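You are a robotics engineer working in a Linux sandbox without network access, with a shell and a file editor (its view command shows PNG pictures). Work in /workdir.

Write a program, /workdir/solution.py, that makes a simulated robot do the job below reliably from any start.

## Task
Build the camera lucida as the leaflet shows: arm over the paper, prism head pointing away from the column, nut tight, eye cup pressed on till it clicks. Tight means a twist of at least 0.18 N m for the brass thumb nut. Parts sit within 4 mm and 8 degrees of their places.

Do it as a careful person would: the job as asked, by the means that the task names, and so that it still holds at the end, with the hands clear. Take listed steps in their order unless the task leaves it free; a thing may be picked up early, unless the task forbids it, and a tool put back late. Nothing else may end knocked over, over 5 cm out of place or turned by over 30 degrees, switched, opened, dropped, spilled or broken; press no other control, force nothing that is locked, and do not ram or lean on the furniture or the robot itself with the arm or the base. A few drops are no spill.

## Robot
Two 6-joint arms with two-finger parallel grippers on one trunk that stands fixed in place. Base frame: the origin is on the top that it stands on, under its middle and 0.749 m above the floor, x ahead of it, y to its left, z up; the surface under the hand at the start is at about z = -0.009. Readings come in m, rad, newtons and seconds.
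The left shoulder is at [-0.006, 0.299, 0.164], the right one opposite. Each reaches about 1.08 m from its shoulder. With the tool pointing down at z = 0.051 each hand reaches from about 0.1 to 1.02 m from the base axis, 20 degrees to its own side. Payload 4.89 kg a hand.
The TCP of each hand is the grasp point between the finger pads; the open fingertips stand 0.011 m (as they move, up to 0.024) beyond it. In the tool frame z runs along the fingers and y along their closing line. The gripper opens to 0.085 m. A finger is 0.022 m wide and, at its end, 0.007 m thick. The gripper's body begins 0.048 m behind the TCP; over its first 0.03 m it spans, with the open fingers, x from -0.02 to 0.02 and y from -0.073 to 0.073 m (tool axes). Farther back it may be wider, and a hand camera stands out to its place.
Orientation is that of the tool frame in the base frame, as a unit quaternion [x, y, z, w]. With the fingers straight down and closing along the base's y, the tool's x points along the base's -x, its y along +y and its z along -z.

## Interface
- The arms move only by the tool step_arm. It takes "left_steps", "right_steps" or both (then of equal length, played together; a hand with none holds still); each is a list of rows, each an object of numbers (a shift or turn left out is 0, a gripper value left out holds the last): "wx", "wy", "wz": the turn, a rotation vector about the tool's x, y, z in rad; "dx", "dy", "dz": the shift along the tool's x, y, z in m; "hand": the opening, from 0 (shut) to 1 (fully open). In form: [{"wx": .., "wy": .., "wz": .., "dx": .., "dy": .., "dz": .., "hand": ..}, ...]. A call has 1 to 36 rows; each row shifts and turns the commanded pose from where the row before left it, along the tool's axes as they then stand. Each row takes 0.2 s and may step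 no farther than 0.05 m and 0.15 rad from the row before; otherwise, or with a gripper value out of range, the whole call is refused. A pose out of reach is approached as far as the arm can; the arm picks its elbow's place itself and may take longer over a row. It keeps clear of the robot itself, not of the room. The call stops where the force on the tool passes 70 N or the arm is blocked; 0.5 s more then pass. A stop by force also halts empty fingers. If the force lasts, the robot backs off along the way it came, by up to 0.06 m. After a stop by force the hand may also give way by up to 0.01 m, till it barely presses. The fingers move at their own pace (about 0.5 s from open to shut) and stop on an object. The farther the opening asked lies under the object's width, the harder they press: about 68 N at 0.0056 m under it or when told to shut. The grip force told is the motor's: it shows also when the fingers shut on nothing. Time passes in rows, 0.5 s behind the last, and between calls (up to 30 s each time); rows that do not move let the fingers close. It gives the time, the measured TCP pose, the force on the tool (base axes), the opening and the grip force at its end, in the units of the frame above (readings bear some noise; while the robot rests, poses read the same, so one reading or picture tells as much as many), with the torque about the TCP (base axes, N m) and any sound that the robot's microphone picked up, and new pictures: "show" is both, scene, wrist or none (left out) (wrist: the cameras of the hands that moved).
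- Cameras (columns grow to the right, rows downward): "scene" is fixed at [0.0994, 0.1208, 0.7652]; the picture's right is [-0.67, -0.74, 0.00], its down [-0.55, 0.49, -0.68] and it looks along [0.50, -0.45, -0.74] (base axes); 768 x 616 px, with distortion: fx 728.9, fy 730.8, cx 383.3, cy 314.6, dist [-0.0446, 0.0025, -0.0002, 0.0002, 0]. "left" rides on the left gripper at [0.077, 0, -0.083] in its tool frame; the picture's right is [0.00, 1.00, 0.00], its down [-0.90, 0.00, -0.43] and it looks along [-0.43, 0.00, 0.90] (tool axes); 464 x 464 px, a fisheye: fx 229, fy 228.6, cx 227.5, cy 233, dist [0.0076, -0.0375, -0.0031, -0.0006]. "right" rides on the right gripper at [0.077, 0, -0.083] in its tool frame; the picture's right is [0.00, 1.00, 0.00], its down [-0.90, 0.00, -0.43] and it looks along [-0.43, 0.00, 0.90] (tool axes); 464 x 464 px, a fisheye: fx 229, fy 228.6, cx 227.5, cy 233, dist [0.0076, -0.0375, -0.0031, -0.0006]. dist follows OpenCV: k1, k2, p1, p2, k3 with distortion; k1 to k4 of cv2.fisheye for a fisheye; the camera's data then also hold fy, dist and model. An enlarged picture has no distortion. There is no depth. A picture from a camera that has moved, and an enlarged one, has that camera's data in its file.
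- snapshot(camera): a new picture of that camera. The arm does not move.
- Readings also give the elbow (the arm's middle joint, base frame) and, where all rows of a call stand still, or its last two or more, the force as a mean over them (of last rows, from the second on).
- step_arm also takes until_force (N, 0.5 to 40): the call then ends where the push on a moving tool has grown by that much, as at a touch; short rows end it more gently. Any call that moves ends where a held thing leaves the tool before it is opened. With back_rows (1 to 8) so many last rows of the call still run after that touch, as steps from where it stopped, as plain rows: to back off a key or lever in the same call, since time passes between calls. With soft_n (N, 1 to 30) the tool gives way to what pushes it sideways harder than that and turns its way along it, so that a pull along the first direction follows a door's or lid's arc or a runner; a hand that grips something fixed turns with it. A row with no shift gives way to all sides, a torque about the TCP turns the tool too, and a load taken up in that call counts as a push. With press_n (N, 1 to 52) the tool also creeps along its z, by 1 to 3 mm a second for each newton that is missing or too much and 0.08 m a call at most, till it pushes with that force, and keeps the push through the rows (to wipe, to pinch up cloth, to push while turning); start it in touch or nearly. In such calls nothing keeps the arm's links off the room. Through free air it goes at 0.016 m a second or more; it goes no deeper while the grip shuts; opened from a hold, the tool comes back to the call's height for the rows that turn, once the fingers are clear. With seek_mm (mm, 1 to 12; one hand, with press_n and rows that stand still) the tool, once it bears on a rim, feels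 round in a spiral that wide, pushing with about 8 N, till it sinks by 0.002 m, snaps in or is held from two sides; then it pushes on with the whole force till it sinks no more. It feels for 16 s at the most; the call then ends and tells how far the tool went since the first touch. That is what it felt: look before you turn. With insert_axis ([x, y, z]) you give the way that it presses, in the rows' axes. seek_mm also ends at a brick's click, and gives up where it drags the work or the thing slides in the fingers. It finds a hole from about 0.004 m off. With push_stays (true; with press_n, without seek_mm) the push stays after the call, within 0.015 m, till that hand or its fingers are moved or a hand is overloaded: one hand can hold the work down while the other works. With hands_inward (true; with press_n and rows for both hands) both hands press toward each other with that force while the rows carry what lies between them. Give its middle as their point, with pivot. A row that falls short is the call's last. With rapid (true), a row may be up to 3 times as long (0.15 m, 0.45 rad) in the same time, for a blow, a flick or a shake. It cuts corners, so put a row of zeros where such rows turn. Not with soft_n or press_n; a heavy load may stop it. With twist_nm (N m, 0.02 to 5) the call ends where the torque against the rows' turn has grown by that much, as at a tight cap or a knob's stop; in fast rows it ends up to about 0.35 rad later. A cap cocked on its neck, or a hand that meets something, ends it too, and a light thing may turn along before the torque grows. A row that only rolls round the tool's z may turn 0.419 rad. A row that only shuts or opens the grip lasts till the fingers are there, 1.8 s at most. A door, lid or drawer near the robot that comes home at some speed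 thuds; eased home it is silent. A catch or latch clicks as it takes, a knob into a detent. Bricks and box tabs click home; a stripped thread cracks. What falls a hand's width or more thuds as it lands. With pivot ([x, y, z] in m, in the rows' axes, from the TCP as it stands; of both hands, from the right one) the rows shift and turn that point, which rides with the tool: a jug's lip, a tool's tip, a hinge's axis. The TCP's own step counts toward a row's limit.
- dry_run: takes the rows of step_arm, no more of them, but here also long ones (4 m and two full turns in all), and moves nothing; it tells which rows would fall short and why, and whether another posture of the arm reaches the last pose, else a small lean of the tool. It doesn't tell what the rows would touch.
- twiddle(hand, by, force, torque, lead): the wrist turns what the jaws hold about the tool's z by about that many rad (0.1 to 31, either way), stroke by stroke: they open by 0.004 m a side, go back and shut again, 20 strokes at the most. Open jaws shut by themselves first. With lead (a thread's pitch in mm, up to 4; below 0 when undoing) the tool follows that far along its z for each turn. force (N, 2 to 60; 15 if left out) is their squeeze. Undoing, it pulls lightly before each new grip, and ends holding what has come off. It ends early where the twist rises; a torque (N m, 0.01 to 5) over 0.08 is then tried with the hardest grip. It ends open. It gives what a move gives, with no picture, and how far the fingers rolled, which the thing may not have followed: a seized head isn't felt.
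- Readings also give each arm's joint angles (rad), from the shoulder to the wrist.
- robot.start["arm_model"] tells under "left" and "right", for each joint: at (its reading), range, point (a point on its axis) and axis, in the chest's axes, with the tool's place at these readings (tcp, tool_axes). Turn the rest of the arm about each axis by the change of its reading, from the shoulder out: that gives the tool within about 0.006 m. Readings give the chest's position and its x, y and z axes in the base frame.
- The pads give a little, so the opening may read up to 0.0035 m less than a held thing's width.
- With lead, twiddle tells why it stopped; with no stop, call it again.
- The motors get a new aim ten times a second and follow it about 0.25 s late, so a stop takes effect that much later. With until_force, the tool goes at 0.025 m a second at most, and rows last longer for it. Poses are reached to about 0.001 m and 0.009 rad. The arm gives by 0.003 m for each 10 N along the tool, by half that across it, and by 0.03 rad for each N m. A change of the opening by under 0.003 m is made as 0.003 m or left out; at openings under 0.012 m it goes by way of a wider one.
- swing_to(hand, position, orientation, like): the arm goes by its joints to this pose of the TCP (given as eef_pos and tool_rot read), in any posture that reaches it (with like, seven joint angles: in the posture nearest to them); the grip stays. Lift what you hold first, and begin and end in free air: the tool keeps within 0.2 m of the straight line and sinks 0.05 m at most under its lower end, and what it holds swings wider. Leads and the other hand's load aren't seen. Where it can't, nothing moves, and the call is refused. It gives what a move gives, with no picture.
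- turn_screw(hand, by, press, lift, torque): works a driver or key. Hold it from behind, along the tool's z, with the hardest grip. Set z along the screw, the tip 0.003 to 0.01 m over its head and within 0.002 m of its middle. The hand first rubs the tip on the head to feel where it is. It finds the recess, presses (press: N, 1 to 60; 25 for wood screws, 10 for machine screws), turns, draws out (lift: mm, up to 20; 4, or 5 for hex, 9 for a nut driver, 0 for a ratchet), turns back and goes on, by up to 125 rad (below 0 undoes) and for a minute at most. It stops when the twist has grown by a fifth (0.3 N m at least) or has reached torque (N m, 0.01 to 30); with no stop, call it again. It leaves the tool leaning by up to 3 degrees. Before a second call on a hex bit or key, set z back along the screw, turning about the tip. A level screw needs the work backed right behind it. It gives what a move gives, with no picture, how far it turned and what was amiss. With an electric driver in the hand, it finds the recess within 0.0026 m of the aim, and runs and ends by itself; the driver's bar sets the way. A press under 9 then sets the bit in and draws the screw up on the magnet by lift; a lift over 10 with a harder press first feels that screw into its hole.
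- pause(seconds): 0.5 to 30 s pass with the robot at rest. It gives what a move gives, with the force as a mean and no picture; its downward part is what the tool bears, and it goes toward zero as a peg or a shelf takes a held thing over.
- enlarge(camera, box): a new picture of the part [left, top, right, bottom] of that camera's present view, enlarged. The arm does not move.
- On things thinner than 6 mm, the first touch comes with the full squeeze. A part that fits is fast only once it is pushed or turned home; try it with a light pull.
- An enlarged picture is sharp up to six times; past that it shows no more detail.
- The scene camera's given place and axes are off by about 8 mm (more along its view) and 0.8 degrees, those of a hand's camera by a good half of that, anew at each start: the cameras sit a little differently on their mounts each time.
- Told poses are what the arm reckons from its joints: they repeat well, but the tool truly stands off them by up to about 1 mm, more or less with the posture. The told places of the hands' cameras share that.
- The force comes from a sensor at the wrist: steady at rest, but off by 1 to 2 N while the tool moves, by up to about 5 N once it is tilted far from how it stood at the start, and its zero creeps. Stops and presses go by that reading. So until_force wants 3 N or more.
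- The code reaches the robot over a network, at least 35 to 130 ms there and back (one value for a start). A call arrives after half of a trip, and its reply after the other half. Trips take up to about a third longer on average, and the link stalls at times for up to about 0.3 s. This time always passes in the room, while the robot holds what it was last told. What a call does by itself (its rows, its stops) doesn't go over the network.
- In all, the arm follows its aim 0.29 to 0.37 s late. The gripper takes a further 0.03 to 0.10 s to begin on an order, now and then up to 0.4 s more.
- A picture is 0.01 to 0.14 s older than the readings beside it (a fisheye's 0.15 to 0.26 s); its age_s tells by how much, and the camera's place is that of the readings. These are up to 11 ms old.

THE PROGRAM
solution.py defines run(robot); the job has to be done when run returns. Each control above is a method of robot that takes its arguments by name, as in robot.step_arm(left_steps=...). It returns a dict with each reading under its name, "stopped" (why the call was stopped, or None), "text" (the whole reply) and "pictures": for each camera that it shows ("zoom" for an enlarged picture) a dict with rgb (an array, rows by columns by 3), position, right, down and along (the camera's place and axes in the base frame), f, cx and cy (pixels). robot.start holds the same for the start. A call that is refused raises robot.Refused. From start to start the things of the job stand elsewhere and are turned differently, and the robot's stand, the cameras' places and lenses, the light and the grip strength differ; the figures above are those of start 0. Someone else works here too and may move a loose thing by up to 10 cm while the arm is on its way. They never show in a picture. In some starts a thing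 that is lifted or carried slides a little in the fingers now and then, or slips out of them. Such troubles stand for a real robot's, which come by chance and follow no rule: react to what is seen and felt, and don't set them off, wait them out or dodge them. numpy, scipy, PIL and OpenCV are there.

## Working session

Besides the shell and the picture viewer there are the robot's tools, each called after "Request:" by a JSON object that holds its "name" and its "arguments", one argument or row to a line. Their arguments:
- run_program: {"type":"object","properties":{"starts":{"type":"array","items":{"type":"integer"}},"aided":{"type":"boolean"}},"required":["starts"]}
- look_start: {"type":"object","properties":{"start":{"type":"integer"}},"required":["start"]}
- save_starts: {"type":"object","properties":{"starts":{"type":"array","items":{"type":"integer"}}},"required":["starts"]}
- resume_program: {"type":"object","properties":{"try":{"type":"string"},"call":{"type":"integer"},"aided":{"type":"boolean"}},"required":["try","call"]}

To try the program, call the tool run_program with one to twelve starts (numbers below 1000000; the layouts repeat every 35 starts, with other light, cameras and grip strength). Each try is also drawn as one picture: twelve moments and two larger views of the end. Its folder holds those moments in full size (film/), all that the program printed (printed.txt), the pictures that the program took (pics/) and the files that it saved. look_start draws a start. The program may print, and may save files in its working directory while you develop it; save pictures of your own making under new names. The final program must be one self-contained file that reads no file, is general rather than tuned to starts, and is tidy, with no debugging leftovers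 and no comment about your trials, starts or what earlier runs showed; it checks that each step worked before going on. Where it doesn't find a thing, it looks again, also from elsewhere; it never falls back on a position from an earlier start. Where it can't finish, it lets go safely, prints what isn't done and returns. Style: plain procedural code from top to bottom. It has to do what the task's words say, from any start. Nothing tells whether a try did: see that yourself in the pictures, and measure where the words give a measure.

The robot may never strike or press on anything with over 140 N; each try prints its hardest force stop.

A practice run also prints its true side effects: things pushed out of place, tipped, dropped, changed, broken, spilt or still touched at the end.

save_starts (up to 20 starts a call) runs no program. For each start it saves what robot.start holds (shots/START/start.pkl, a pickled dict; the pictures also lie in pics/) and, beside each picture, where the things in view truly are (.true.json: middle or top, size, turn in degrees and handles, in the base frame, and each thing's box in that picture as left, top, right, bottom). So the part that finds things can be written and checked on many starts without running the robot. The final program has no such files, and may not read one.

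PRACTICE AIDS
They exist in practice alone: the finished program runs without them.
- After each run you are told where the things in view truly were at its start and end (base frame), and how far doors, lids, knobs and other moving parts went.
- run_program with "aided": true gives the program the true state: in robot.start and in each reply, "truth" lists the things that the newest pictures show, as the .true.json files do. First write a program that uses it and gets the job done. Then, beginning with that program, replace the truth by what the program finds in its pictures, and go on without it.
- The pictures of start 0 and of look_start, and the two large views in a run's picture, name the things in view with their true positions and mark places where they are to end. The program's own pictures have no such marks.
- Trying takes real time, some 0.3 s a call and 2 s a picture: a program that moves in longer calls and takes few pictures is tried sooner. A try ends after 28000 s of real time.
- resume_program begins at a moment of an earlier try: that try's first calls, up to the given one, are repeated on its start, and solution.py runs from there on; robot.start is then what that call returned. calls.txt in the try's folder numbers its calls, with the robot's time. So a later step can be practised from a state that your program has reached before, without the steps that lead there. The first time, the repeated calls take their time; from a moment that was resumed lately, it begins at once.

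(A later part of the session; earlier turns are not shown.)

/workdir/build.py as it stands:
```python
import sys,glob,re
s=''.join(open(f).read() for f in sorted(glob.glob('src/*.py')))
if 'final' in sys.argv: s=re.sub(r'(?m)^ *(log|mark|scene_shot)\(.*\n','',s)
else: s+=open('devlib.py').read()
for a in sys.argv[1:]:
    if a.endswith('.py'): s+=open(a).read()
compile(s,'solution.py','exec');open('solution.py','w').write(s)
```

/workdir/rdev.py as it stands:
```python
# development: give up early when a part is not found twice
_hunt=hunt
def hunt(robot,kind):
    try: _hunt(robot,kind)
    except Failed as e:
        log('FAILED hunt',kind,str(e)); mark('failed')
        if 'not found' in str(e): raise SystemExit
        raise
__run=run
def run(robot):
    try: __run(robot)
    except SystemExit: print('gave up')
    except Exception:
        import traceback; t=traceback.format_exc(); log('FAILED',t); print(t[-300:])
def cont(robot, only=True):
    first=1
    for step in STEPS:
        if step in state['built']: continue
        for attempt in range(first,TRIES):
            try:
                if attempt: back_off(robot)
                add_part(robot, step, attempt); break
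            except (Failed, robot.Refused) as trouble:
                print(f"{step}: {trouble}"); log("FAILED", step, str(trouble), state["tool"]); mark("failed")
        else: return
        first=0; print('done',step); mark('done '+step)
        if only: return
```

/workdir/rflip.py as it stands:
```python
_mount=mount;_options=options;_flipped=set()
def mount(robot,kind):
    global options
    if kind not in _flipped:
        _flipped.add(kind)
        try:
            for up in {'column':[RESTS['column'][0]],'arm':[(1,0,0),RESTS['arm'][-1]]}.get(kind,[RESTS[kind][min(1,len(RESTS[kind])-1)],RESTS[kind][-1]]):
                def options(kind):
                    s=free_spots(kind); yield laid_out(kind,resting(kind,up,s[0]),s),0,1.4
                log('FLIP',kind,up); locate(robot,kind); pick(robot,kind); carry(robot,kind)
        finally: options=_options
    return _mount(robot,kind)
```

```bash
cd /workdir && W=200 ./lg 030_start18 "plan|FAILED|slip|twist|hunt|down" 40; echo; W=170 ./lg 025_start18 "spot head|examine head|MARK|FAILED" 30
```

```text
c487 t1131 hunt nut [406.93 -273.74 -4.80] 0.79 <412.95 -300.68 10.21|0.4 0.2 175.2>v  #4
c570 t1316 hunt nut [404.00 -268.28 -4.80] 0.73 <406.48 -312.45 10.30|0.0 0.1 177.2>v  #14
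c616 t1407 plan nut depth 0 up [0.00 0.00 -1.00] grip [0 0 10] width 24.70 10 tool <406.87 -312.70 20.73|-0.2 0.1 -137.8>v roll -0.82 
c633 t1450 down -0.09 <0.47 0.48 0.09|0.3 -0.1 0.1> [-1.20 -0.20 0.30] 
c650 t1472 plan nut depth 0 up [1.00 0.00 0.00] grip [-5 0 8] width 24.70 10 tool <469.46 -180.25 23.00|27.8 10.2 -160.6>v roll -0.12 
c666 t1506 down -0.26 <-0.26 0.36 -0.89|0.2 -0.1 -0.1> [0.00 -0.40 1.90] 
c683 t1534 plan nut depth 14.73 up [-0.02 -0.01 1.00] grip [0 0 10] width 24.70 10 tool <459.00 -178.22 21.72|37.7 20.1 -150.7>v roll -0.30 
c700 t1569 down 6.61 <-0.68 0.49 6.61|0.0 0.1 -0.1> [-0.10 -0.50 0.90] 
c733 t1800 twiddle the twist at the wrist rose to the torque asked for 10.70 <-0.16 -0.12 27.39|-0.3 -0.1 -14.5>v 
c740 t1814 twist 14 [0.08 0.18 0.24 0.27 0.35] sunk -0.16 83.30 

c2 t8 MARK getting ready 
c39 t69 spot head 0.76 <375.50 -284.60 -5.08|-0.0 -0.0 -161.1>  #14
c47 t80 MARK column 
c75 t139 FAILED column it slipped out of the fingers <704.60 -265.10 215.30|14.3 22.6 -178.5>v 
c75 t139 MARK failed 
c139 t318 FAILED column the board has moved <626.56 -284.61 142.73|15.0 -55.8 108.5>v 
c139 t318 MARK failed 
c160 t366 FAILED column the board has moved <614.74 -303.13 148.63|51.3 13.7 -160.8>v 
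c160 t366 MARK failed 
c181 t412 FAILED column the board has moved <613.58 -303.81 151.43|49.0 13.2 -161.4>v 
c181 t412 MARK failed 
c222 t501 MARK arm 
c252 t572 FAILED arm it slipped out of the fingers <699.30 -182.00 229.20|-17.6 18.1 -175.5>v 
c252 t572 MARK failed 
c323 t757 FAILED arm it slipped out of the fingers <680.30 -169.30 203.20|-0.1 -0.2 -82.5>v 
c323 t757 MARK failed 
c419 t996 MARK nut 
c447 t1062 FAILED nut it slipped out of the fingers <341.90 -325.60 230.30|18.9 20.2 -176.9>v 
c447 t1062 MARK failed 
c511 t1239 FAILED nut the fingers met something on their way to it <413.50 -301.40 45.60|0.1 0.8 -163.6>v 
c511 t1239 MARK failed 
c529 t1281 FAILED nut the fingers met something on their way to it <413.60 -300.60 46.20|-0.0 -0.5 -163.9>v 
c529 t1281 MARK failed 
c547 t1322 FAILED nut the fingers met something on their way to it <412.80 -301.20 45.30|-0.3 -0.4 -163.8>v 
c547 t1322 MARK failed 
c565 t1364 FAILED nut the fingers met something on their way to it <413.60 -300.70 45.30|0.0 -0.2 -163.8>v 
c565 t1364 MARK failed 
c583 t1406 FAILED nut the fingers met something on their way to it <413.10 -301.10 45.30|0.5 0.1 -163.6>v 
c583 t1406 MARK failed 
c601 t1448 FAILED nut the fingers met something on their way to it <413.60 -300.80 45.10|0.1 0.1 -164.0>v 
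```

```bash
cd /workdir && W=250 ./lg 030_start18 "." 42
```

```text
c463 t1090 examine nut 0.01 <329.05 -329.27 -7.55|0.1 -0.1 6.0> change <6.91 -3.15 -2.98|-0.0 -0.0 -0.0>  #1
c468 t1099 spot head 0.71 <406.88 -261.20 -4.93|0.0 -0.0 -101.8>  #2
c469 t1099 spot cup 0.92 <372.82 -205.95 -4.85|0.0 -0.0 2.7>  #3
c487 t1131 recognise 0.35 0.78 
c487 t1131 recognise 0.20 0.79 
c487 t1131 hunt nut [406.93 -273.74 -4.80] 0.79 <412.95 -300.68 10.21|0.4 0.2 175.2>v  #4
c500 t1182 examine nut 0.78 <413.32 -300.64 10.30|-0.2 0.3 -162.3>v change <-0.37 -0.07 -0.08|0.6 0.3 -0.0>  #5
c505 t1192 spot board 0.97 <630.78 -296.27 -4.40|0.0 -0.0 -161.9>  #6
c523 t1216 examine arm 0.84 <630.07 -296.18 124.12|-2.7 -0.1 -162.0> change <0.71 -0.34 1.59|2.6 -0.7 -0.1>  #7
c523 t1216 examine column 0.84 <631.30 -295.53 18.11|-0.8 -0.4 -163.6> change <-0.72 -0.54 1.61|0.9 0.1 -1.7>  #8
c523 t1216 examine board 0.92 <630.98 -295.69 -4.58|-0.1 0.0 -161.9> change <-0.37 -0.48 -0.18|0.1 -0.0 -0.1>  #9
c523 t1216 seated? nut <210.66 -56.59 -124.94|1.0 -0.2 1.3>v 
c528 t1234 still there nut 0.78 [-0.02 0.04 -0.02]  #10
c530 t1244 drag [-17.50 -30.31 0.00] <396.60 -330.10 33.80|0.3 0.3 180.0>v <413.29 -300.61 37.35|0.0 0.0 180.0>v {'contact_force': [0.7, 1.6, 7.3], 'wrist_torque': [0.24, -0.27, -0.01], 'gripper_width': 0.0137, 'grip_force': 1.5} 
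c546 t1274 examine nut 0.09 <395.11 -330.47 12.30|-1.2 -4.9 -162.4>v change <0.54 0.69 -2.00|2.5 -4.7 0.1>  #11
c551 t1284 spot head 0.62 <404.03 -259.15 -5.07|0.0 0.0 -104.5>  #12
c552 t1284 spot cup 0.92 <372.62 -206.11 -4.86|0.0 -0.0 -3.3>  #13
c570 t1316 recognise 0.35 0.73 
c570 t1316 recognise 0.20 0.73 
c570 t1316 recognise 0.10 0.73 
c570 t1316 recognise 0 0.73 
c570 t1316 hunt nut [404.00 -268.28 -4.80] 0.73 <406.48 -312.45 10.30|0.0 0.1 177.2>v  #14
c583 t1373 examine nut 0.74 <406.84 -312.69 10.35|-0.2 0.1 -160.3>v change <-0.26 -0.34 -0.05|0.2 0.1 -0.1>  #15
c588 t1384 spot board 0.97 <630.97 -296.14 -4.47|0.0 -0.0 -161.9>  #16
c606 t1407 examine arm 0.83 <630.04 -296.11 123.84|-2.5 -0.7 -162.0> change <0.94 -0.35 1.39|2.7 -0.2 -0.1>  #17
c606 t1407 examine column 0.85 <631.41 -294.51 17.66|-0.9 -0.8 -165.0> change <-0.92 -1.41 1.22|1.1 0.4 -3.1>  #18
c606 t1407 examine board 0.89 <631.08 -295.90 -4.60|-0.1 -0.0 -161.9> change <-0.18 -0.19 -0.14|0.1 -0.0 -0.0>  #19
c606 t1407 seated? nut <221.70 -40.65 -123.76|1.2 0.4 4.7>v 
c607 t1407 dry right hand would fall short: row 12, 13, 14 (row 12: the arm would meet the robot's body; short by 0.015 m and 
c608 t1407 dry right hand would fall short: row 13, 14, 15, 16, 17, 18 (row 13: the arm would meet the robot's body; short by 
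c609 t1407 dry right hand would fall short: row 7, 8, 9 (row 7: the arm would meet the robot's body; short by 0.015 m and 0.0 
c610 t1407 dry right hand would fall short: row 8, 9, 10, 11, 12, 13 (row 8: the arm would meet the robot's body; short by 0. 
c611 t1407 dry right hand would fall short: row 10, 11, 12, 13 (row 10: the arm would meet the robot's body; short by 0.012 m 
c612 t1407 dry right hand would fall short: row 11, 12, 13, 14, 15, 16, 17 (row 11: the arm would meet the robot's body; shor 
c613 t1407 dry right hand would fall short: row 6, 7, 8, 9 (row 6: the arm would meet the robot's body; short by 0.012 m and  
c614 t1407 dry right hand would fall short: row 7, 8, 9, 10, 11, 12, 13 (row 7: the arm would meet the robot's body; short by 
c616 t1407 plan nut depth 0 up [0.00 0.00 -1.00] grip [0 0 10] width 24.70 10 tool <406.87 -312.70 20.73|-0.2 0.1 -137.8>v roll -0.82 
c621 t1426 still there nut 0.63 [0.21 0.05 -0.37]  #20
c624 t1432 hold nut 0.67 0.67 opening 24.80 81.50 change <0.14 -0.47 -0.28|-0.1 -0.0 -0.0>  #21
c626 t1435 hold nut 0.67 0.67 opening 24.80 81.80 change <0.05 0.00 -0.07|0.1 -0.0 0.0>  #22
c630 t1444 hold nut 0.74 0.74 opening 24.50 79.70 change <-0.16 -0.02 0.05|0.3 -0.0 0.0>  #23
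c632 t1446 hold nut 0.74 0.74 opening 24.50 79.50 change <-0.01 0.00 -0.01|0.1 -0.0 -0.0>  #24
```

```bash
cd /workdir && python3 build.py rdev.py
```

```text
(no output)
```

Request:
{"name": "run_program", "arguments": {
  "starts": [15,16,19,20,21,22,23,24],
  "aided": true
}}

```text
start 15: the program ran to its end; ended at 892 s after 479 calls; force stops 0; side effects: none; picture: runs/031_start15/film.png
truly, at the start (base frame, m): lucida board middle [0.473, -0.432, 0.019], turned 179.0 degrees; brass column middle [0.64, -0.515, 0.065], turned -163.0 degrees; prism arm middle [0.734, -0.272, 0.007], turned 122.0 degrees; prism head middle [0.407, -0.31, 0.01], turned -32.0 degrees; brass thumb nut middle [0.439, -0.228, 0.001], turned -9.0 degrees; eye cup middle [0.538, -0.244, 0.001], turned 42.0 degrees; leaflet middle [0.503, -0.695, 0.12], turned -173.0 degrees; column holder middle [0.64, -0.515, 0.006], turned -163.0 degrees
truly, at the end (base frame, m): lucida board middle [0.47, -0.433, 0.019], turned 178.0 degrees; brass column middle [0.552, -0.435, 0.08], turned 178.0 degrees; prism arm middle [0.514, -0.434, 0.131], turned 178.0 degrees; prism head middle [0.469, -0.432, 0.147], turned 178.0 degrees; brass thumb nut middle [0.551, -0.435, 0.14], turned -156.0 degrees; eye cup middle [0.459, -0.432, 0.165], turned 45.0 degrees; column holder middle [0.64, -0.515, 0.006], turned -163.0 degrees; leaflet middle [0.503, -0.695, 0.12], turned -173.0 degrees; black thumb nut middle [0.855, -0.287, 0.001], turned 178.0 degrees; grid pane middle [0.887, -0.429, 0.048], turned -92.0 degrees; pane holder middle [0.885, -0.429, 0.005], turned 178.0 degrees
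The nut took 0.28 N m.
The camera lucida is built.

start 16: the program ran to its end; ended at 1103 s after 626 calls; force stops 0; side effects: none; picture: runs/031_start16/film.png
truly, at the start (base frame, m): lucida board middle [0.416, -0.545, 0.017], turned 169.0 degrees; brass column middle [0.631, -0.545, 0.063], turned 155.0 degrees; prism arm middle [0.487, -0.392, 0.004], turned 17.0 degrees; prism head middle [0.265, -0.47, 0.007], turned 113.0 degrees; brass thumb nut middle [0.356, -0.282, -0.002], turned -137.0 degrees; eye cup middle [0.413, -0.322, -0.002], turned 150.0 degrees; leaflet middle [0.355, -0.778, 0.128], turned 165.0 degrees
truly, at the end (base frame, m): lucida board middle [0.444, -0.596, 0.017], turned 169.0 degrees; brass column middle [0.524, -0.611, 0.078], turned 169.0 degrees; prism arm middle [0.487, -0.604, 0.129], turned 169.0 degrees; prism head middle [0.442, -0.595, 0.145], turned 168.0 degrees; brass thumb nut middle [0.523, -0.611, 0.138], turned 6.0 degrees; eye cup middle [0.433, -0.592, 0.163], turned 140.0 degrees; column holder middle [0.631, -0.545, 0.003], turned 155.0 degrees; black thumb nut middle [0.774, -0.455, -0.002], turned 167.0 degrees; grid pane middle [0.779, -0.599, 0.053], turned -103.0 degrees; black thumb nut middle [0.835, -0.479, -0.002], turned 167.0 degrees; pane holder middle [0.777, -0.599, 0.003], turned 167.0 degrees
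getting ready: the board was not seen well enough to calibrate the camera
The nut took 0.27 N m.
head: it slipped out of the fingers
The camera lucida is built.

start 19: the program ran to its end; ended at 1066 s after 619 calls; force stops 0; side effects: none; picture: runs/031_start19/film.png
truly, at the start (base frame, m): lucida board middle [0.454, -0.378, 0.023], turned 159.0 degrees; brass column middle [0.657, -0.442, 0.072], turned 174.0 degrees; prism arm middle [0.718, -0.366, 0.01], turned -11.0 degrees; prism head middle [0.263, -0.411, 0.013], turned -116.0 degrees; brass thumb nut middle [0.533, -0.197, 0.003], turned -137.0 degrees; eye cup middle [0.265, -0.23, 0.004], turned 8.0 degrees; leaflet middle [0.478, -0.679, 0.121], turned 175.0 degrees; column holder middle [0.657, -0.442, 0.009], turned 174.0 degrees
truly, at the end (base frame, m): lucida board middle [0.454, -0.378, 0.023], turned 159.0 degrees; brass column middle [0.534, -0.409, 0.088], turned 159.0 degrees; prism arm middle [0.497, -0.394, 0.142], turned 159.0 degrees; prism head middle [0.452, -0.377, 0.159], turned 158.0 degrees; brass thumb nut middle [0.534, -0.408, 0.151], turned 67.0 degrees; eye cup middle [0.443, -0.373, 0.178], turned -22.0 degrees; column holder middle [0.657, -0.442, 0.009], turned 174.0 degrees; grid pane middle [0.823, -0.432, 0.049], turned -94.0 degrees; black thumb nut middle [0.797, -0.29, 0.003], turned 176.0 degrees; leaflet middle [0.478, -0.679, 0.121], turned 175.0 degrees; pane holder middle [0.822, -0.432, 0.006], turned 176.0 degrees; black thumb nut middle [0.861, -0.305, 0.003], turned 176.0 degrees
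nut: the fingers did not take it properly
The nut took 0.30 N m.
The camera lucida is built.

start 20: the program ran to its end; ended at 1069 s after 571 calls; force stops 0; side effects: none; picture: runs/031_start20/film.png
truly, at the start (base frame, m): lucida board middle [0.473, -0.278, 0.021], turned 30.0 degrees; brass column middle [0.785, -0.321, 0.067], turned -164.0 degrees; prism arm middle [0.691, -0.204, 0.008], turned -55.0 degrees; prism head middle [0.579, -0.092, 0.011], turned -69.0 degrees; brass thumb nut middle [0.329, -0.418, 0.002], turned 84.0 degrees; eye cup middle [0.525, -0.103, 0.003], turned 37.0 degrees; leaflet middle [0.615, -0.568, 0.128], turned 178.0 degrees
truly, at the end (base frame, m): lucida board middle [0.471, -0.276, 0.021], turned 28.0 degrees; brass column middle [0.399, -0.315, 0.082], turned -152.0 degrees; prism arm middle [0.433, -0.298, 0.133], turned 28.0 degrees; prism head middle [0.473, -0.277, 0.149], turned 27.0 degrees; brass thumb nut middle [0.4, -0.316, 0.141], turned -8.0 degrees; eye cup middle [0.481, -0.273, 0.167], turned 42.0 degrees; leaflet middle [0.615, -0.568, 0.128], turned 178.0 degrees; column holder middle [0.785, -0.321, 0.008], turned -164.0 degrees
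arm: it slipped out of the fingers
The nut took 0.29 N m.
The camera lucida is built.

start 21: the program ran to its end; ended at 1071 s after 578 calls; force stops 0; side effects: none; picture: runs/031_start21/film.png
truly, at the start (base frame, m): lucida board middle [0.48, -0.46, 0.023], turned -170.0 degrees; brass column middle [0.69, -0.461, 0.069], turned -177.0 degrees; prism arm middle [0.373, -0.253, 0.011], turned 133.0 degrees; prism head middle [0.293, -0.389, 0.013], turned 55.0 degrees; brass thumb nut middle [0.662, -0.389, 0.005], turned 76.0 degrees; eye cup middle [0.587, -0.316, 0.005], turned -150.0 degrees; leaflet middle [0.479, -0.724, 0.13], turned 178.0 degrees; column holder middle [0.69, -0.461, 0.01], turned -177.0 degrees; grid pane middle [0.85, -0.465, 0.052], turned -94.0 degrees
truly, at the end (base frame, m): lucida board middle [0.479, -0.459, 0.023], turned -170.0 degrees; brass column middle [0.56, -0.445, 0.084], turned -170.0 degrees; prism arm middle [0.523, -0.451, 0.135], turned -170.0 degrees; prism head middle [0.478, -0.459, 0.151], turned -170.0 degrees; brass thumb nut middle [0.559, -0.445, 0.144], turned 117.0 degrees; eye cup middle [0.469, -0.461, 0.169], turned -160.0 degrees; column holder middle [0.69, -0.461, 0.01], turned -177.0 degrees; black thumb nut middle [0.823, -0.323, 0.005], turned 176.0 degrees; grid pane middle [0.85, -0.465, 0.052], turned -94.0 degrees; pane holder middle [0.848, -0.465, 0.009], turned 176.0 degrees; leaflet middle [0.479, -0.724, 0.13], turned 178.0 degrees; black thumb nut middle [0.887, -0.337, 0.005], turned 176.0 degrees
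nut: it slipped out of the fingers
The nut took 0.29 N m.
head: it slipped out of the fingers
The camera lucida is built.

start 22: the program ran to its end; ended at 903 s after 479 calls; force stops 0; side effects: none; picture: runs/031_start22/film.png
truly, at the start (base frame, m): lucida board middle [0.463, -0.454, 0.022], turned -5.0 degrees; brass column middle [0.64, -0.432, 0.068], turned 169.0 degrees; prism arm middle [0.597, -0.267, 0.009], turned -107.0 degrees; prism head middle [0.258, -0.27, 0.012], turned 124.0 degrees; brass thumb nut middle [0.307, -0.408, 0.003], turned 58.0 degrees; eye cup middle [0.426, -0.233, 0.003], turned 119.0 degrees; leaflet middle [0.524, -0.685, 0.129], turned 179.0 degrees; column holder middle [0.64, -0.432, 0.008], turned 169.0 degrees; grid pane middle [0.816, -0.445, 0.057], turned -90.0 degrees
truly, at the end (base frame, m): lucida board middle [0.463, -0.454, 0.022], turned -5.0 degrees; brass column middle [0.382, -0.446, 0.083], turned 175.0 degrees; prism arm middle [0.419, -0.45, 0.134], turned -5.0 degrees; prism head middle [0.465, -0.454, 0.151], turned -7.0 degrees; brass thumb nut middle [0.382, -0.447, 0.143], turned -160.0 degrees; eye cup middle [0.474, -0.456, 0.168], turned 107.0 degrees; column holder middle [0.64, -0.432, 0.008], turned 169.0 degrees; grid pane middle [0.816, -0.445, 0.057], turned -90.0 degrees; black thumb nut middle [0.78, -0.305, 0.003], turned 180.0 degrees; leaflet middle [0.524, -0.685, 0.129], turned 179.0 degrees; pane holder middle [0.814, -0.445, 0.008], turned 180.0 degrees; black thumb nut middle [0.845, -0.315, 0.003], turned 180.0 degrees
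The nut took 0.28 N m.
The camera lucida is built.

start 23: the program ran to its end; ended at 882 s after 465 calls; force stops 0; side effects: none; picture: runs/031_start23/film.png
truly, at the start (base frame, m): lucida board middle [0.508, -0.417, 0.019], turned 178.0 degrees; brass column middle [0.697, -0.453, 0.065], turned 166.0 degrees; prism arm middle [0.693, -0.305, 0.006], turned -143.0 degrees; prism head middle [0.602, -0.239, 0.009], turned 132.0 degrees; brass thumb nut middle [0.383, -0.198, 0.0], turned -110.0 degrees; eye cup middle [0.343, -0.318, 0.001], turned -124.0 degrees; leaflet middle [0.488, -0.648, 0.122], turned -173.0 degrees; column holder middle [0.697, -0.453, 0.006], turned 166.0 degrees
truly, at the end (base frame, m): lucida board middle [0.508, -0.416, 0.019], turned 178.0 degrees; brass column middle [0.59, -0.419, 0.081], turned 178.0 degrees; prism arm middle [0.552, -0.418, 0.132], turned 178.0 degrees; prism head middle [0.506, -0.416, 0.149], turned 177.0 degrees; brass thumb nut middle [0.589, -0.419, 0.141], turned 165.0 degrees; eye cup middle [0.497, -0.416, 0.167], turned -112.0 degrees; column holder middle [0.697, -0.453, 0.006], turned 166.0 degrees; leaflet middle [0.488, -0.648, 0.122], turned -173.0 degrees; grid pane middle [0.903, -0.368, 0.05], turned -88.0 degrees; black thumb nut middle [0.86, -0.23, 0.0], turned -178.0 degrees; pane holder middle [0.901, -0.368, 0.004], turned -178.0 degrees
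The nut took 0.29 N m.
The camera lucida is built.

start 24: the program ran to its end; ended at 976 s after 510 calls; force stops 0; side effects: none; picture: runs/031_start24/film.png
truly, at the start (base frame, m): lucida board middle [0.474, -0.443, 0.02], turned 168.0 degrees; brass column middle [0.662, -0.514, 0.066], turned 177.0 degrees; prism arm middle [0.549, -0.279, 0.008], turned -91.0 degrees; prism head middle [0.301, -0.455, 0.011], turned -16.0 degrees; brass thumb nut middle [0.598, -0.218, 0.002], turned -122.0 degrees; eye cup middle [0.352, -0.283, 0.002], turned -84.0 degrees; leaflet middle [0.502, -0.661, 0.126], turned 178.0 degrees
truly, at the end (base frame, m): lucida board middle [0.473, -0.448, 0.02], turned 166.0 degrees; brass column middle [0.553, -0.468, 0.081], turned 166.0 degrees; prism arm middle [0.516, -0.458, 0.133], turned 165.0 degrees; prism head middle [0.472, -0.447, 0.149], turned 166.0 degrees; brass thumb nut middle [0.552, -0.468, 0.141], turned 95.0 degrees; eye cup middle [0.462, -0.445, 0.167], turned -92.0 degrees; column holder middle [0.662, -0.514, 0.007], turned 177.0 degrees; leaflet middle [0.502, -0.661, 0.126], turned 178.0 degrees; black thumb nut middle [0.819, -0.304, 0.002], turned 178.0 degrees; grid pane middle [0.851, -0.445, 0.052], turned -92.0 degrees; pane holder middle [0.849, -0.445, 0.006], turned 178.0 degrees; black thumb nut middle [0.884, -0.316, 0.002], turned 178.0 degrees
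The nut took 0.27 N m.
The camera lucida is built.
```

```bash
cd /workdir; grep -B8 -A8 "FAILED nut" runs/031_start19/log.txt | cut -c1-220; for s in 15 16 19 20 21 22 23 24; do echo == $s; W=150 ./lg 031_start$s "hold cup|press|twist " 16; done
```

```text
c236 t310 examine column 0.87 <535.38 -408.63 18.19|-0.7 -0.1 158.1> change <0.44 -1.91 0.07|0.6 0.6 0.0>  #40
c236 t310 examine board 0.96 <535.21 -409.90 -4.19|-0.0 0.1 158.7> change <-0.15 -0.13 0.20|0.0 -0.0 -0.0>  #41
c236 t310 seated? arm <-0.26 0.25 0.39|1.6 -1.0 0.7> 
c236 t310 MARK nut 
c258 t351 examine nut 0.92 <533.27 -197.11 -4.02|-0.6 -0.4 -15.0> change <0.33 0.54 0.13|-0.4 -0.5 0.0>  #42
c258 t351 seated? nut <81.05 -195.35 -147.71|-0.3 0.2 -173.1> 
c260 t351 plan nut depth 15.32 up [-0.01 -0.01 1.00] grip [0 0 10] width 25.70 10 tool <533.00 -197.29 22.95|0.6 0.4 -172.5>v roll 0.05 
c264 t361 still there nut 0.89 [0.01 0.46 -0.30]  #43
c269 t372 FAILED nut the fingers did not take it properly <532.10 -197.00 82.20|0.6 0.6 -172.6>v 
c269 t372 MARK failed 
c285 t398 examine nut 0.00 <533.27 -197.11 -4.02|-0.6 -0.4 7.5> change <-0.00 0.00 -0.00|-0.0 0.0 -0.0>  #44
c289 t406 spot head 0.80 <263.64 -411.92 -4.32|-0.0 0.0 -115.3>  #45
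c290 t406 spot cup 0.71 <264.40 -231.13 -4.15|0.0 -0.0 -2.4>  #46
c308 t436 recognise 0.35 0.89 
c308 t436 hunt nut [523.47 -257.27 -4.07] 0.89 <521.87 -254.96 -4.27|-0.3 -0.3 -90.0>  #47
c321 t474 examine nut 0.92 <521.91 -254.77 -4.29|0.0 0.3 157.5> change <0.04 -0.18 -0.03|-0.1 -0.7 0.0>  #48
c325 t483 spot board 0.97 <535.12 -409.94 -3.96|0.0 0.0 158.8>  #49
== 15
c257 t545 twiddle the twist at the wrist rose to the torque asked for 5.32 <-1.62 -0.86 25.86|1.5 0.4 -91.6>v 
c265 t564 twist 14 [0.12 0.19 0.24 0.22 0.26 0.28] sunk -0.14 33.50 
c393 t780 hold cup 0.85 0.85 opening 23.30 18.60 change <-0.22 -0.20 0.11|0.3 -0.0 0.0>  #70
c395 t783 hold cup 0.90 0.90 opening 23.30 18.10 change <-0.09 -0.03 0.14|0.1 -0.0 -0.0>  #71
c399 t789 hold cup 0.90 0.90 opening 23.30 17.60 change <-0.00 0.01 -0.00|0.0 -0.0 -0.0>  #72
c402 t791 hold cup 0.90 0.90 opening 23.30 18.00 change <0.02 0.01 -0.04|0.1 -0.0 -0.0>  #74
c440 t841 press 5 [-1.50 -0.40 5.10] None 12.70 <-1.65 0.32 40.39|1.6 0.0 -20.0>v 
c441 t843 press 10 [-2.60 -0.20 10.40] None 12.70 <-1.24 0.64 39.70|1.6 0.0 -20.0>v 
c442 t845 press 20 [-7.20 0.40 20.50] snap 13.20 <-0.58 0.26 38.22|1.7 0.1 -20.1>v 
== 16
c301 t601 twiddle the twist at the wrist rose to the torque asked for 16.13 <-2.67 -0.10 28.77|0.7 0.2 -60.8>v 
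c307 t615 twist 14 [0.18 0.19 0.24 0.27] sunk -0.39 93.90 
c537 t984 hold cup 0.94 0.94 opening 24.00 15.30 change <-0.47 0.66 0.12|0.2 0.0 0.0>  #93
c539 t986 hold cup 0.95 0.95 opening 24.00 15.80 change <-0.11 -0.01 0.16|-0.0 0.0 0.0>  #94
c543 t994 hold cup 0.94 0.94 opening 24.00 15.60 change <0.03 0.02 -0.03|-0.0 -0.0 -0.0>  #95
c546 t996 hold cup 0.94 0.94 opening 24.00 15.60 change <0.01 -0.00 -0.03|0.1 -0.0 0.0>  #97
c584 t1045 press 5 [0.00 0.80 3.70] None 13.20 <-1.02 -0.06 40.67|1.5 0.1 -32.3>v 
c585 t1047 press 10 [-2.30 1.00 8.60] None 13.20 <-0.86 0.18 40.27|1.8 0.1 -32.3>v 
c586 t1049 press 20 [-7.40 1.60 19.40] None 13.20 <-0.48 0.05 38.88|1.8 0.4 -32.3>v 
c587 t1052 press 30 [-9.60 3.20 29.60] snap 13.70 <0.73 0.73 37.51|1.7 0.3 -32.1>v 
== 19
c396 t744 twiddle the twist at the wrist rose to the torque asked for 5.67 <-1.14 0.28 28.87|0.4 0.2 -66.4>v 
c405 t765 twist 14 [0.17 0.21 0.17 0.08 0.14 0.25 0.30] sunk 0.95 91.00 
c533 t955 hold cup 0.92 0.92 opening 25.50 16.60 change <-0.04 1.19 0.33|0.2 0.0 -0.0>  #82
c535 t957 hold cup 0.93 0.93 opening 25.50 17.10 change <-0.20 -0.02 0.31|-0.1 0.0 0.0>  #83
c539 t964 hold cup 0.86 0.86 opening 25.50 17.40 change <0.13 0.04 -0.24|0.0 0.0 -0.0>  #84
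c542 t967 hold cup 0.89 0.89 opening 25.50 16.80 change <0.01 -0.03 0.06|0.1 -0.0 -0.0>  #86
c580 t1016 press 5 [-1.30 0.70 5.70] None 12.50 <0.50 -0.42 40.89|0.3 0.2 -0.6>v 
c581 t1019 press 10 [-2.30 1.00 9.20] None 12.50 <0.95 -0.45 40.39|0.3 0.2 -0.6>v 
c582 t1021 press 20 [-7.90 3.70 21.70] snap 12.50 <1.57 -0.63 39.29|0.3 0.2 -0.6>v 
== 20
c353 t739 twiddle the twist at the wrist rose to the torque asked for 5.34 <-0.59 -0.23 29.31|0.0 0.9 78.8>v 
c360 t756 twist 14 [0.13 0.20 0.24 0.27 0.29] sunk -0.19 84.00 
c484 t950 hold cup 0.94 0.94 opening 23.10 16.60 change <0.07 0.58 0.04|0.6 0.2 0.0>  #88
c486 t952 hold cup 0.93 0.93 opening 23.10 16.70 change <-0.03 -0.03 0.03|0.1 0.1 0.0>  #89
c490 t959 hold cup 0.60 0.60 opening 23.10 17.00 change <-0.49 0.02 -1.02|-0.1 0.1 0.0>  #90
c493 t962 hold cup 0.61 0.61 opening 23.10 16.40 change <0.30 0.07 -0.30|0.1 0.2 0.0>  #92
c531 t1014 press 5 [1.00 0.70 5.10] None 13.70 <0.87 -0.12 40.41|0.2 -0.3 152.5>v 
c532 t1017 press 10 [1.10 0.20 10.50] None 13.70 <1.67 -0.32 39.51|0.3 -0.4 152.5>v 
c533 t1019 press 20 [1.70 1.30 19.50] snap 13.70 <2.61 -0.47 38.11|0.4 -0.4 152.5>v 
== 21
c336 t702 twiddle the twist at the wrist rose to the torque asked for 9.81 <-0.78 -0.15 26.25|0.3 -0.2 -49.7>v 
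c339 t709 twist 14 [0.29] sunk -0.33 74.10 
c493 t962 hold cup 0.92 0.92 opening 23.70 19.50 change <-0.00 0.51 0.20|0.1 -0.0 0.0>  #81
c495 t965 hold cup 0.95 0.95 opening 23.70 19.80 change <0.03 0.04 -0.06|-0.1 0.0 -0.0>  #82
c499 t971 hold cup 0.89 0.89 opening 23.70 20.10 change <0.01 -0.01 -0.02|0.0 0.0 -0.0>  #83
c502 t973 hold cup 0.88 0.88 opening 23.70 19.70 change <-0.01 0.00 0.01|0.0 -0.0 0.0>  #85
c540 t1022 press 5 [0.30 -0.10 5.10] None 13.30 <-1.44 0.73 40.12|1.6 -0.2 -32.0>v 
c541 t1024 press 10 [-0.40 -0.80 10.40] snap 13.30 <-0.83 0.53 38.63|1.0 -0.2 -32.0>v 
== 22
c251 t566 twiddle the twist at the wrist rose to the torque asked for 7.14 <-1.50 -0.13 27.11|1.1 -0.0 171.0>v 
c261 t585 twist 14 [0.13 0.17 0.07 0.01 0.09 0.20 0.23 0.28] sunk 0.90 94.50 
c393 t789 hold cup 0.93 0.93 opening 23.90 21.80 change <0.29 0.02 -0.05|0.1 -0.0 -0.0>  #67
c395 t791 hold cup 0.94 0.94 opening 23.90 22.10 change <-0.01 0.00 0.01|0.0 0.0 -0.0>  #68
c399 t798 hold cup 0.93 0.93 opening 23.90 22.20 change <-0.01 0.01 0.01|0.0 -0.0 0.0>  #69
c402 t800 hold cup 0.94 0.94 opening 23.90 21.50 change <0.04 -0.01 -0.08|0.1 0.0 -0.0>  #71
c440 t851 press 5 [0.60 -0.80 4.70] None 13.70 <-0.14 0.49 39.69|1.1 -0.3 164.2>v 
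c441 t854 press 10 [1.50 -0.50 9.20] None 13.70 <0.10 0.31 39.00|1.2 -0.4 164.2>v 
c442 t856 press 20 [2.60 -0.30 19.30] snap 13.70 <1.10 -0.30 37.12|1.4 -0.4 164.2>v 
== 23
c246 t558 twiddle the twist at the wrist rose to the torque asked for 10.72 <-1.91 1.03 26.97|0.6 -0.1 -13.5>v 
c253 t572 twist 14 [0.12 0.18 0.18 0.23 0.29] sunk -0.26 90.80 
c376 t760 hold cup 0.87 0.87 opening 23.60 14.50 change <-0.27 -0.18 0.22|0.4 0.1 -0.0>  #66
c378 t763 hold cup 0.92 0.92 opening 23.60 14.80 change <-0.05 -0.01 0.07|-0.0 0.1 0.0>  #67
c382 t769 hold cup 0.88 0.88 opening 23.60 14.80 change <-0.02 -0.01 0.03|0.0 0.1 0.0>  #68
c385 t771 hold cup 0.94 0.94 opening 23.60 14.30 change <0.02 -0.01 -0.03|0.1 0.0 -0.0>  #70
c423 t822 press 5 [-1.00 0.90 5.70] None 12.70 <-0.56 -0.55 40.95|0.7 0.7 -19.7>v 
c424 t824 press 10 [-2.60 1.30 10.40] None 12.70 <-0.37 -0.33 40.66|0.7 0.7 -19.7>v 
c425 t827 press 20 [-5.90 1.40 20.20] None 12.70 <0.13 -0.20 40.17|0.7 0.8 -19.6>v 
c426 t829 press 30 [-9.40 0.90 30.10] None 12.70 <0.48 -0.87 39.36|0.7 1.1 -19.1>v 
c427 t832 press 40 [-12.40 2.20 39.70] snap 13.20 <1.65 -0.08 38.29|0.3 0.9 -19.0>v 
== 24
c247 t574 twiddle the twist at the wrist rose to the torque asked for 11.62 <-0.96 -1.15 22.92|0.7 0.9 -63.6>v 
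c255 t593 twist 14 [0.03 0.09 0.09 0.08 0.06 0.07] sunk -2.51 0.10 
c287 t651 twiddle the twist at the wrist rose to the torque asked for 0.02 <-0.77 -0.28 28.25|0.4 -0.5 -8.3>v 
c294 t665 twist 22 [0.10 0.15 0.18 0.21 0.27] sunk -0.52 68.80 
c424 t858 hold cup 0.85 0.85 opening 23.50 18.30 change <0.33 0.47 0.01|0.4 0.1 0.0>  #71
c426 t861 hold cup 0.88 0.88 opening 23.50 18.60 change <-0.01 -0.02 -0.00|0.0 0.0 0.0>  #72
c430 t868 hold cup 0.88 0.88 opening 23.50 18.50 change <0.02 -0.01 -0.04|0.1 0.0 0.0>  #73
c433 t870 hold cup 0.88 0.88 opening 23.50 18.90 change <0.01 0.00 -0.01|0.0 0.0 0.0>  #75
c471 t923 press 5 [-1.30 -0.30 5.50] None 12.30 <-0.78 -1.06 41.08|1.2 0.8 -6.7>v 
c472 t925 press 10 [-3.20 0.20 9.50] None 12.30 <-0.58 -1.00 40.69|1.2 0.8 -6.7>v 
c473 t928 press 20 [-7.60 1.10 20.60] snap 12.30 <0.36 -1.26 39.11|1.2 0.9 -6.7>v 
```

```bash
cd /workdir && python3 build.py rflip.py rdev.py
```

```text
(no output)
```

Request:
{"name": "run_program", "arguments": {
  "starts": [25,26,27,28],
  "aided": true
}}

```text
start 25: the program ran to its end; ended at 1448 s after 790 calls; force stops 0; side effects: none; picture: runs/032_start25/film.png
truly, at the start (base frame, m): lucida board middle [0.522, -0.376, 0.025], turned 178.0 degrees; brass column middle [0.728, -0.308, 0.072], turned 178.0 degrees; prism arm middle [0.604, -0.209, 0.012], turned -17.0 degrees; prism head middle [0.345, -0.321, 0.014], turned -68.0 degrees; brass thumb nut middle [0.315, -0.194, 0.005], turned -161.0 degrees; eye cup middle [0.491, -0.224, 0.006], turned 173.0 degrees; leaflet middle [0.63, -0.591, 0.13], turned -172.0 degrees; column holder middle [0.728, -0.308, 0.011], turned 178.0 degrees
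truly, at the end (base frame, m): lucida board middle [0.522, -0.377, 0.025], turned 178.0 degrees; brass column middle [0.606, -0.38, 0.087], turned -2.0 degrees; prism arm middle [0.567, -0.379, 0.14], turned 177.0 degrees; prism head middle [0.52, -0.377, 0.157], turned 177.0 degrees; brass thumb nut middle [0.605, -0.38, 0.149], turned -126.0 degrees; eye cup middle [0.339, -0.219, 0.009], turned 119.0 degrees; column holder middle [0.728, -0.308, 0.011], turned 178.0 degrees
The nut took 0.30 N m.
])]) @ pose
                              ~~~~~~^^^^^^^^^^^^
  File "solution.py", line 167, in middle
    return apply(pose, bounds(kind).mean(0))
                       ~~~~~~^^^^^^
  File "solution.py", line 158, in bounds
    boxes = SHAPES[kind]["boxes"]
            ~~~~~~^^^^^^
KeyError: None

start 26: the program ran to its end; ended at 795 s after 460 calls; force stops 0; side effects: none; picture: runs/032_start26/film.png
truly, at the start (base frame, m): lucida board middle [0.446, -0.303, 0.019], turned 173.0 degrees; brass column middle [0.626, -0.378, 0.064], turned -176.0 degrees; prism arm middle [0.735, -0.339, 0.006], turned -166.0 degrees; prism head middle [0.601, -0.179, 0.009], turned 155.0 degrees; brass thumb nut middle [0.305, -0.456, 0.0], turned -113.0 degrees; eye cup middle [0.499, -0.464, 0.001], turned -31.0 degrees; leaflet middle [0.444, -0.606, 0.117], turned -177.0 degrees; column holder middle [0.626, -0.378, 0.006], turned -176.0 degrees
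truly, at the end (base frame, m): lucida board middle [0.446, -0.303, 0.019], turned 173.0 degrees; brass column middle [0.526, -0.313, 0.079], turned -7.0 degrees; prism arm middle [0.489, -0.308, 0.129], turned 173.0 degrees; prism head middle [0.601, -0.179, 0.009], turned 155.0 degrees; brass thumb nut middle [0.493, -0.137, 0.0], turned 106.0 degrees; eye cup middle [0.499, -0.464, 0.001], turned -31.0 degrees; column holder middle [0.626, -0.378, 0.006], turned -176.0 degrees; black thumb nut middle [0.8, -0.167, 0.0], turned -177.0 degrees; black thumb nut middle [0.866, -0.173, 0.0], turned -177.0 degrees; grid pane middle [0.845, -0.305, 0.046], turned -87.0 degrees; pane holder middle [0.843, -0.305, 0.004], turned -177.0 degrees
])]) @ pose
                              ~~~~~~^^^^^^^^^^^^
  File "solution.py", line 167, in middle
    return apply(pose, bounds(kind).mean(0))
                       ~~~~~~^^^^^^
  File "solution.py", line 158, in bounds
    boxes = SHAPES[kind]["boxes"]
            ~~~~~~^^^^^^
KeyError: None

start 27: the program ran to its end; ended at 1507 s after 772 calls; force stops 0; side effects: none; picture: runs/032_start27/film.png
truly, at the start (base frame, m): lucida board middle [0.377, -0.363, 0.021], turned 111.0 degrees; brass column middle [0.605, -0.429, 0.068], turned 144.0 degrees; prism arm middle [0.541, -0.529, 0.008], turned -33.0 degrees; prism head middle [0.18, -0.275, 0.011], turned 14.0 degrees; brass thumb nut middle [0.334, -0.529, 0.001], turned 72.0 degrees; eye cup middle [0.204, -0.421, 0.002], turned -20.0 degrees; leaflet middle [0.38, -0.707, 0.126], turned 165.0 degrees
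truly, at the end (base frame, m): lucida board middle [0.376, -0.363, 0.021], turned 110.0 degrees; brass column middle [0.406, -0.441, 0.083], turned 20.0 degrees; prism arm middle [0.392, -0.405, 0.136], turned 110.0 degrees; prism head middle [0.377, -0.361, 0.152], turned 109.0 degrees; brass thumb nut middle [0.406, -0.44, 0.144], turned 152.0 degrees; eye cup middle [0.545, -0.293, 0.005], turned -158.0 degrees; column holder middle [0.605, -0.429, 0.007], turned 144.0 degrees; black thumb nut middle [0.792, -0.386, 0.001], turned 170.0 degrees; black thumb nut middle [0.854, -0.407, 0.001], turned 170.0 degrees; grid pane middle [0.805, -0.53, 0.055], turned -100.0 degrees; pane holder middle [0.803, -0.53, 0.006], turned 170.0 degrees; leaflet middle [0.38, -0.707, 0.126], turned 165.0 degrees
The nut took 0.27 N m.
])]) @ pose
                              ~~~~~~^^^^^^^^^^^^
  File "solution.py", line 167, in middle
    return apply(pose, bounds(kind).mean(0))
                       ~~~~~~^^^^^^
  File "solution.py", line 158, in bounds
    boxes = SHAPES[kind]["boxes"]
            ~~~~~~^^^^^^
KeyError: None

start 28: the program ran to its end; ended at 1672 s after 939 calls; force stops 0; side effects: none; picture: runs/032_start28/film.png
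truly, at the start (base frame, m): lucida board middle [0.41, -0.4, 0.024], turned -161.0 degrees; brass column middle [0.7, -0.276, 0.07], turned -168.0 degrees; prism arm middle [0.686, -0.402, 0.011], turned -88.0 degrees; prism head middle [0.542, -0.214, 0.014], turned 100.0 degrees; brass thumb nut middle [0.353, -0.258, 0.005], turned -14.0 degrees; eye cup middle [0.56, -0.147, 0.005], turned -13.0 degrees; leaflet middle [0.597, -0.632, 0.132], turned -173.0 degrees; column holder middle [0.7, -0.276, 0.011], turned -168.0 degrees
truly, at the end (base frame, m): lucida board middle [0.41, -0.4, 0.024], turned -162.0 degrees; brass column middle [0.488, -0.374, 0.085], turned 18.0 degrees; prism arm middle [0.452, -0.385, 0.137], turned -162.0 degrees; prism head middle [0.408, -0.399, 0.153], turned -163.0 degrees; brass thumb nut middle [0.487, -0.374, 0.145], turned -132.0 degrees; eye cup middle [0.37, -0.225, 0.009], turned -79.0 degrees; column holder middle [0.7, -0.276, 0.011], turned -168.0 degrees
The nut took 0.26 N m.
])]) @ pose
                              ~~~~~~^^^^^^^^^^^^
  File "solution.py", line 167, in middle
    return apply(pose, bounds(kind).mean(0))
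                       ~~~~~~^^^^^^
  File "solution.py", line 158, in bounds
    boxes = SHAPES[kind]["boxes"]
            ~~~~~~^^^^^^
KeyError: None
```

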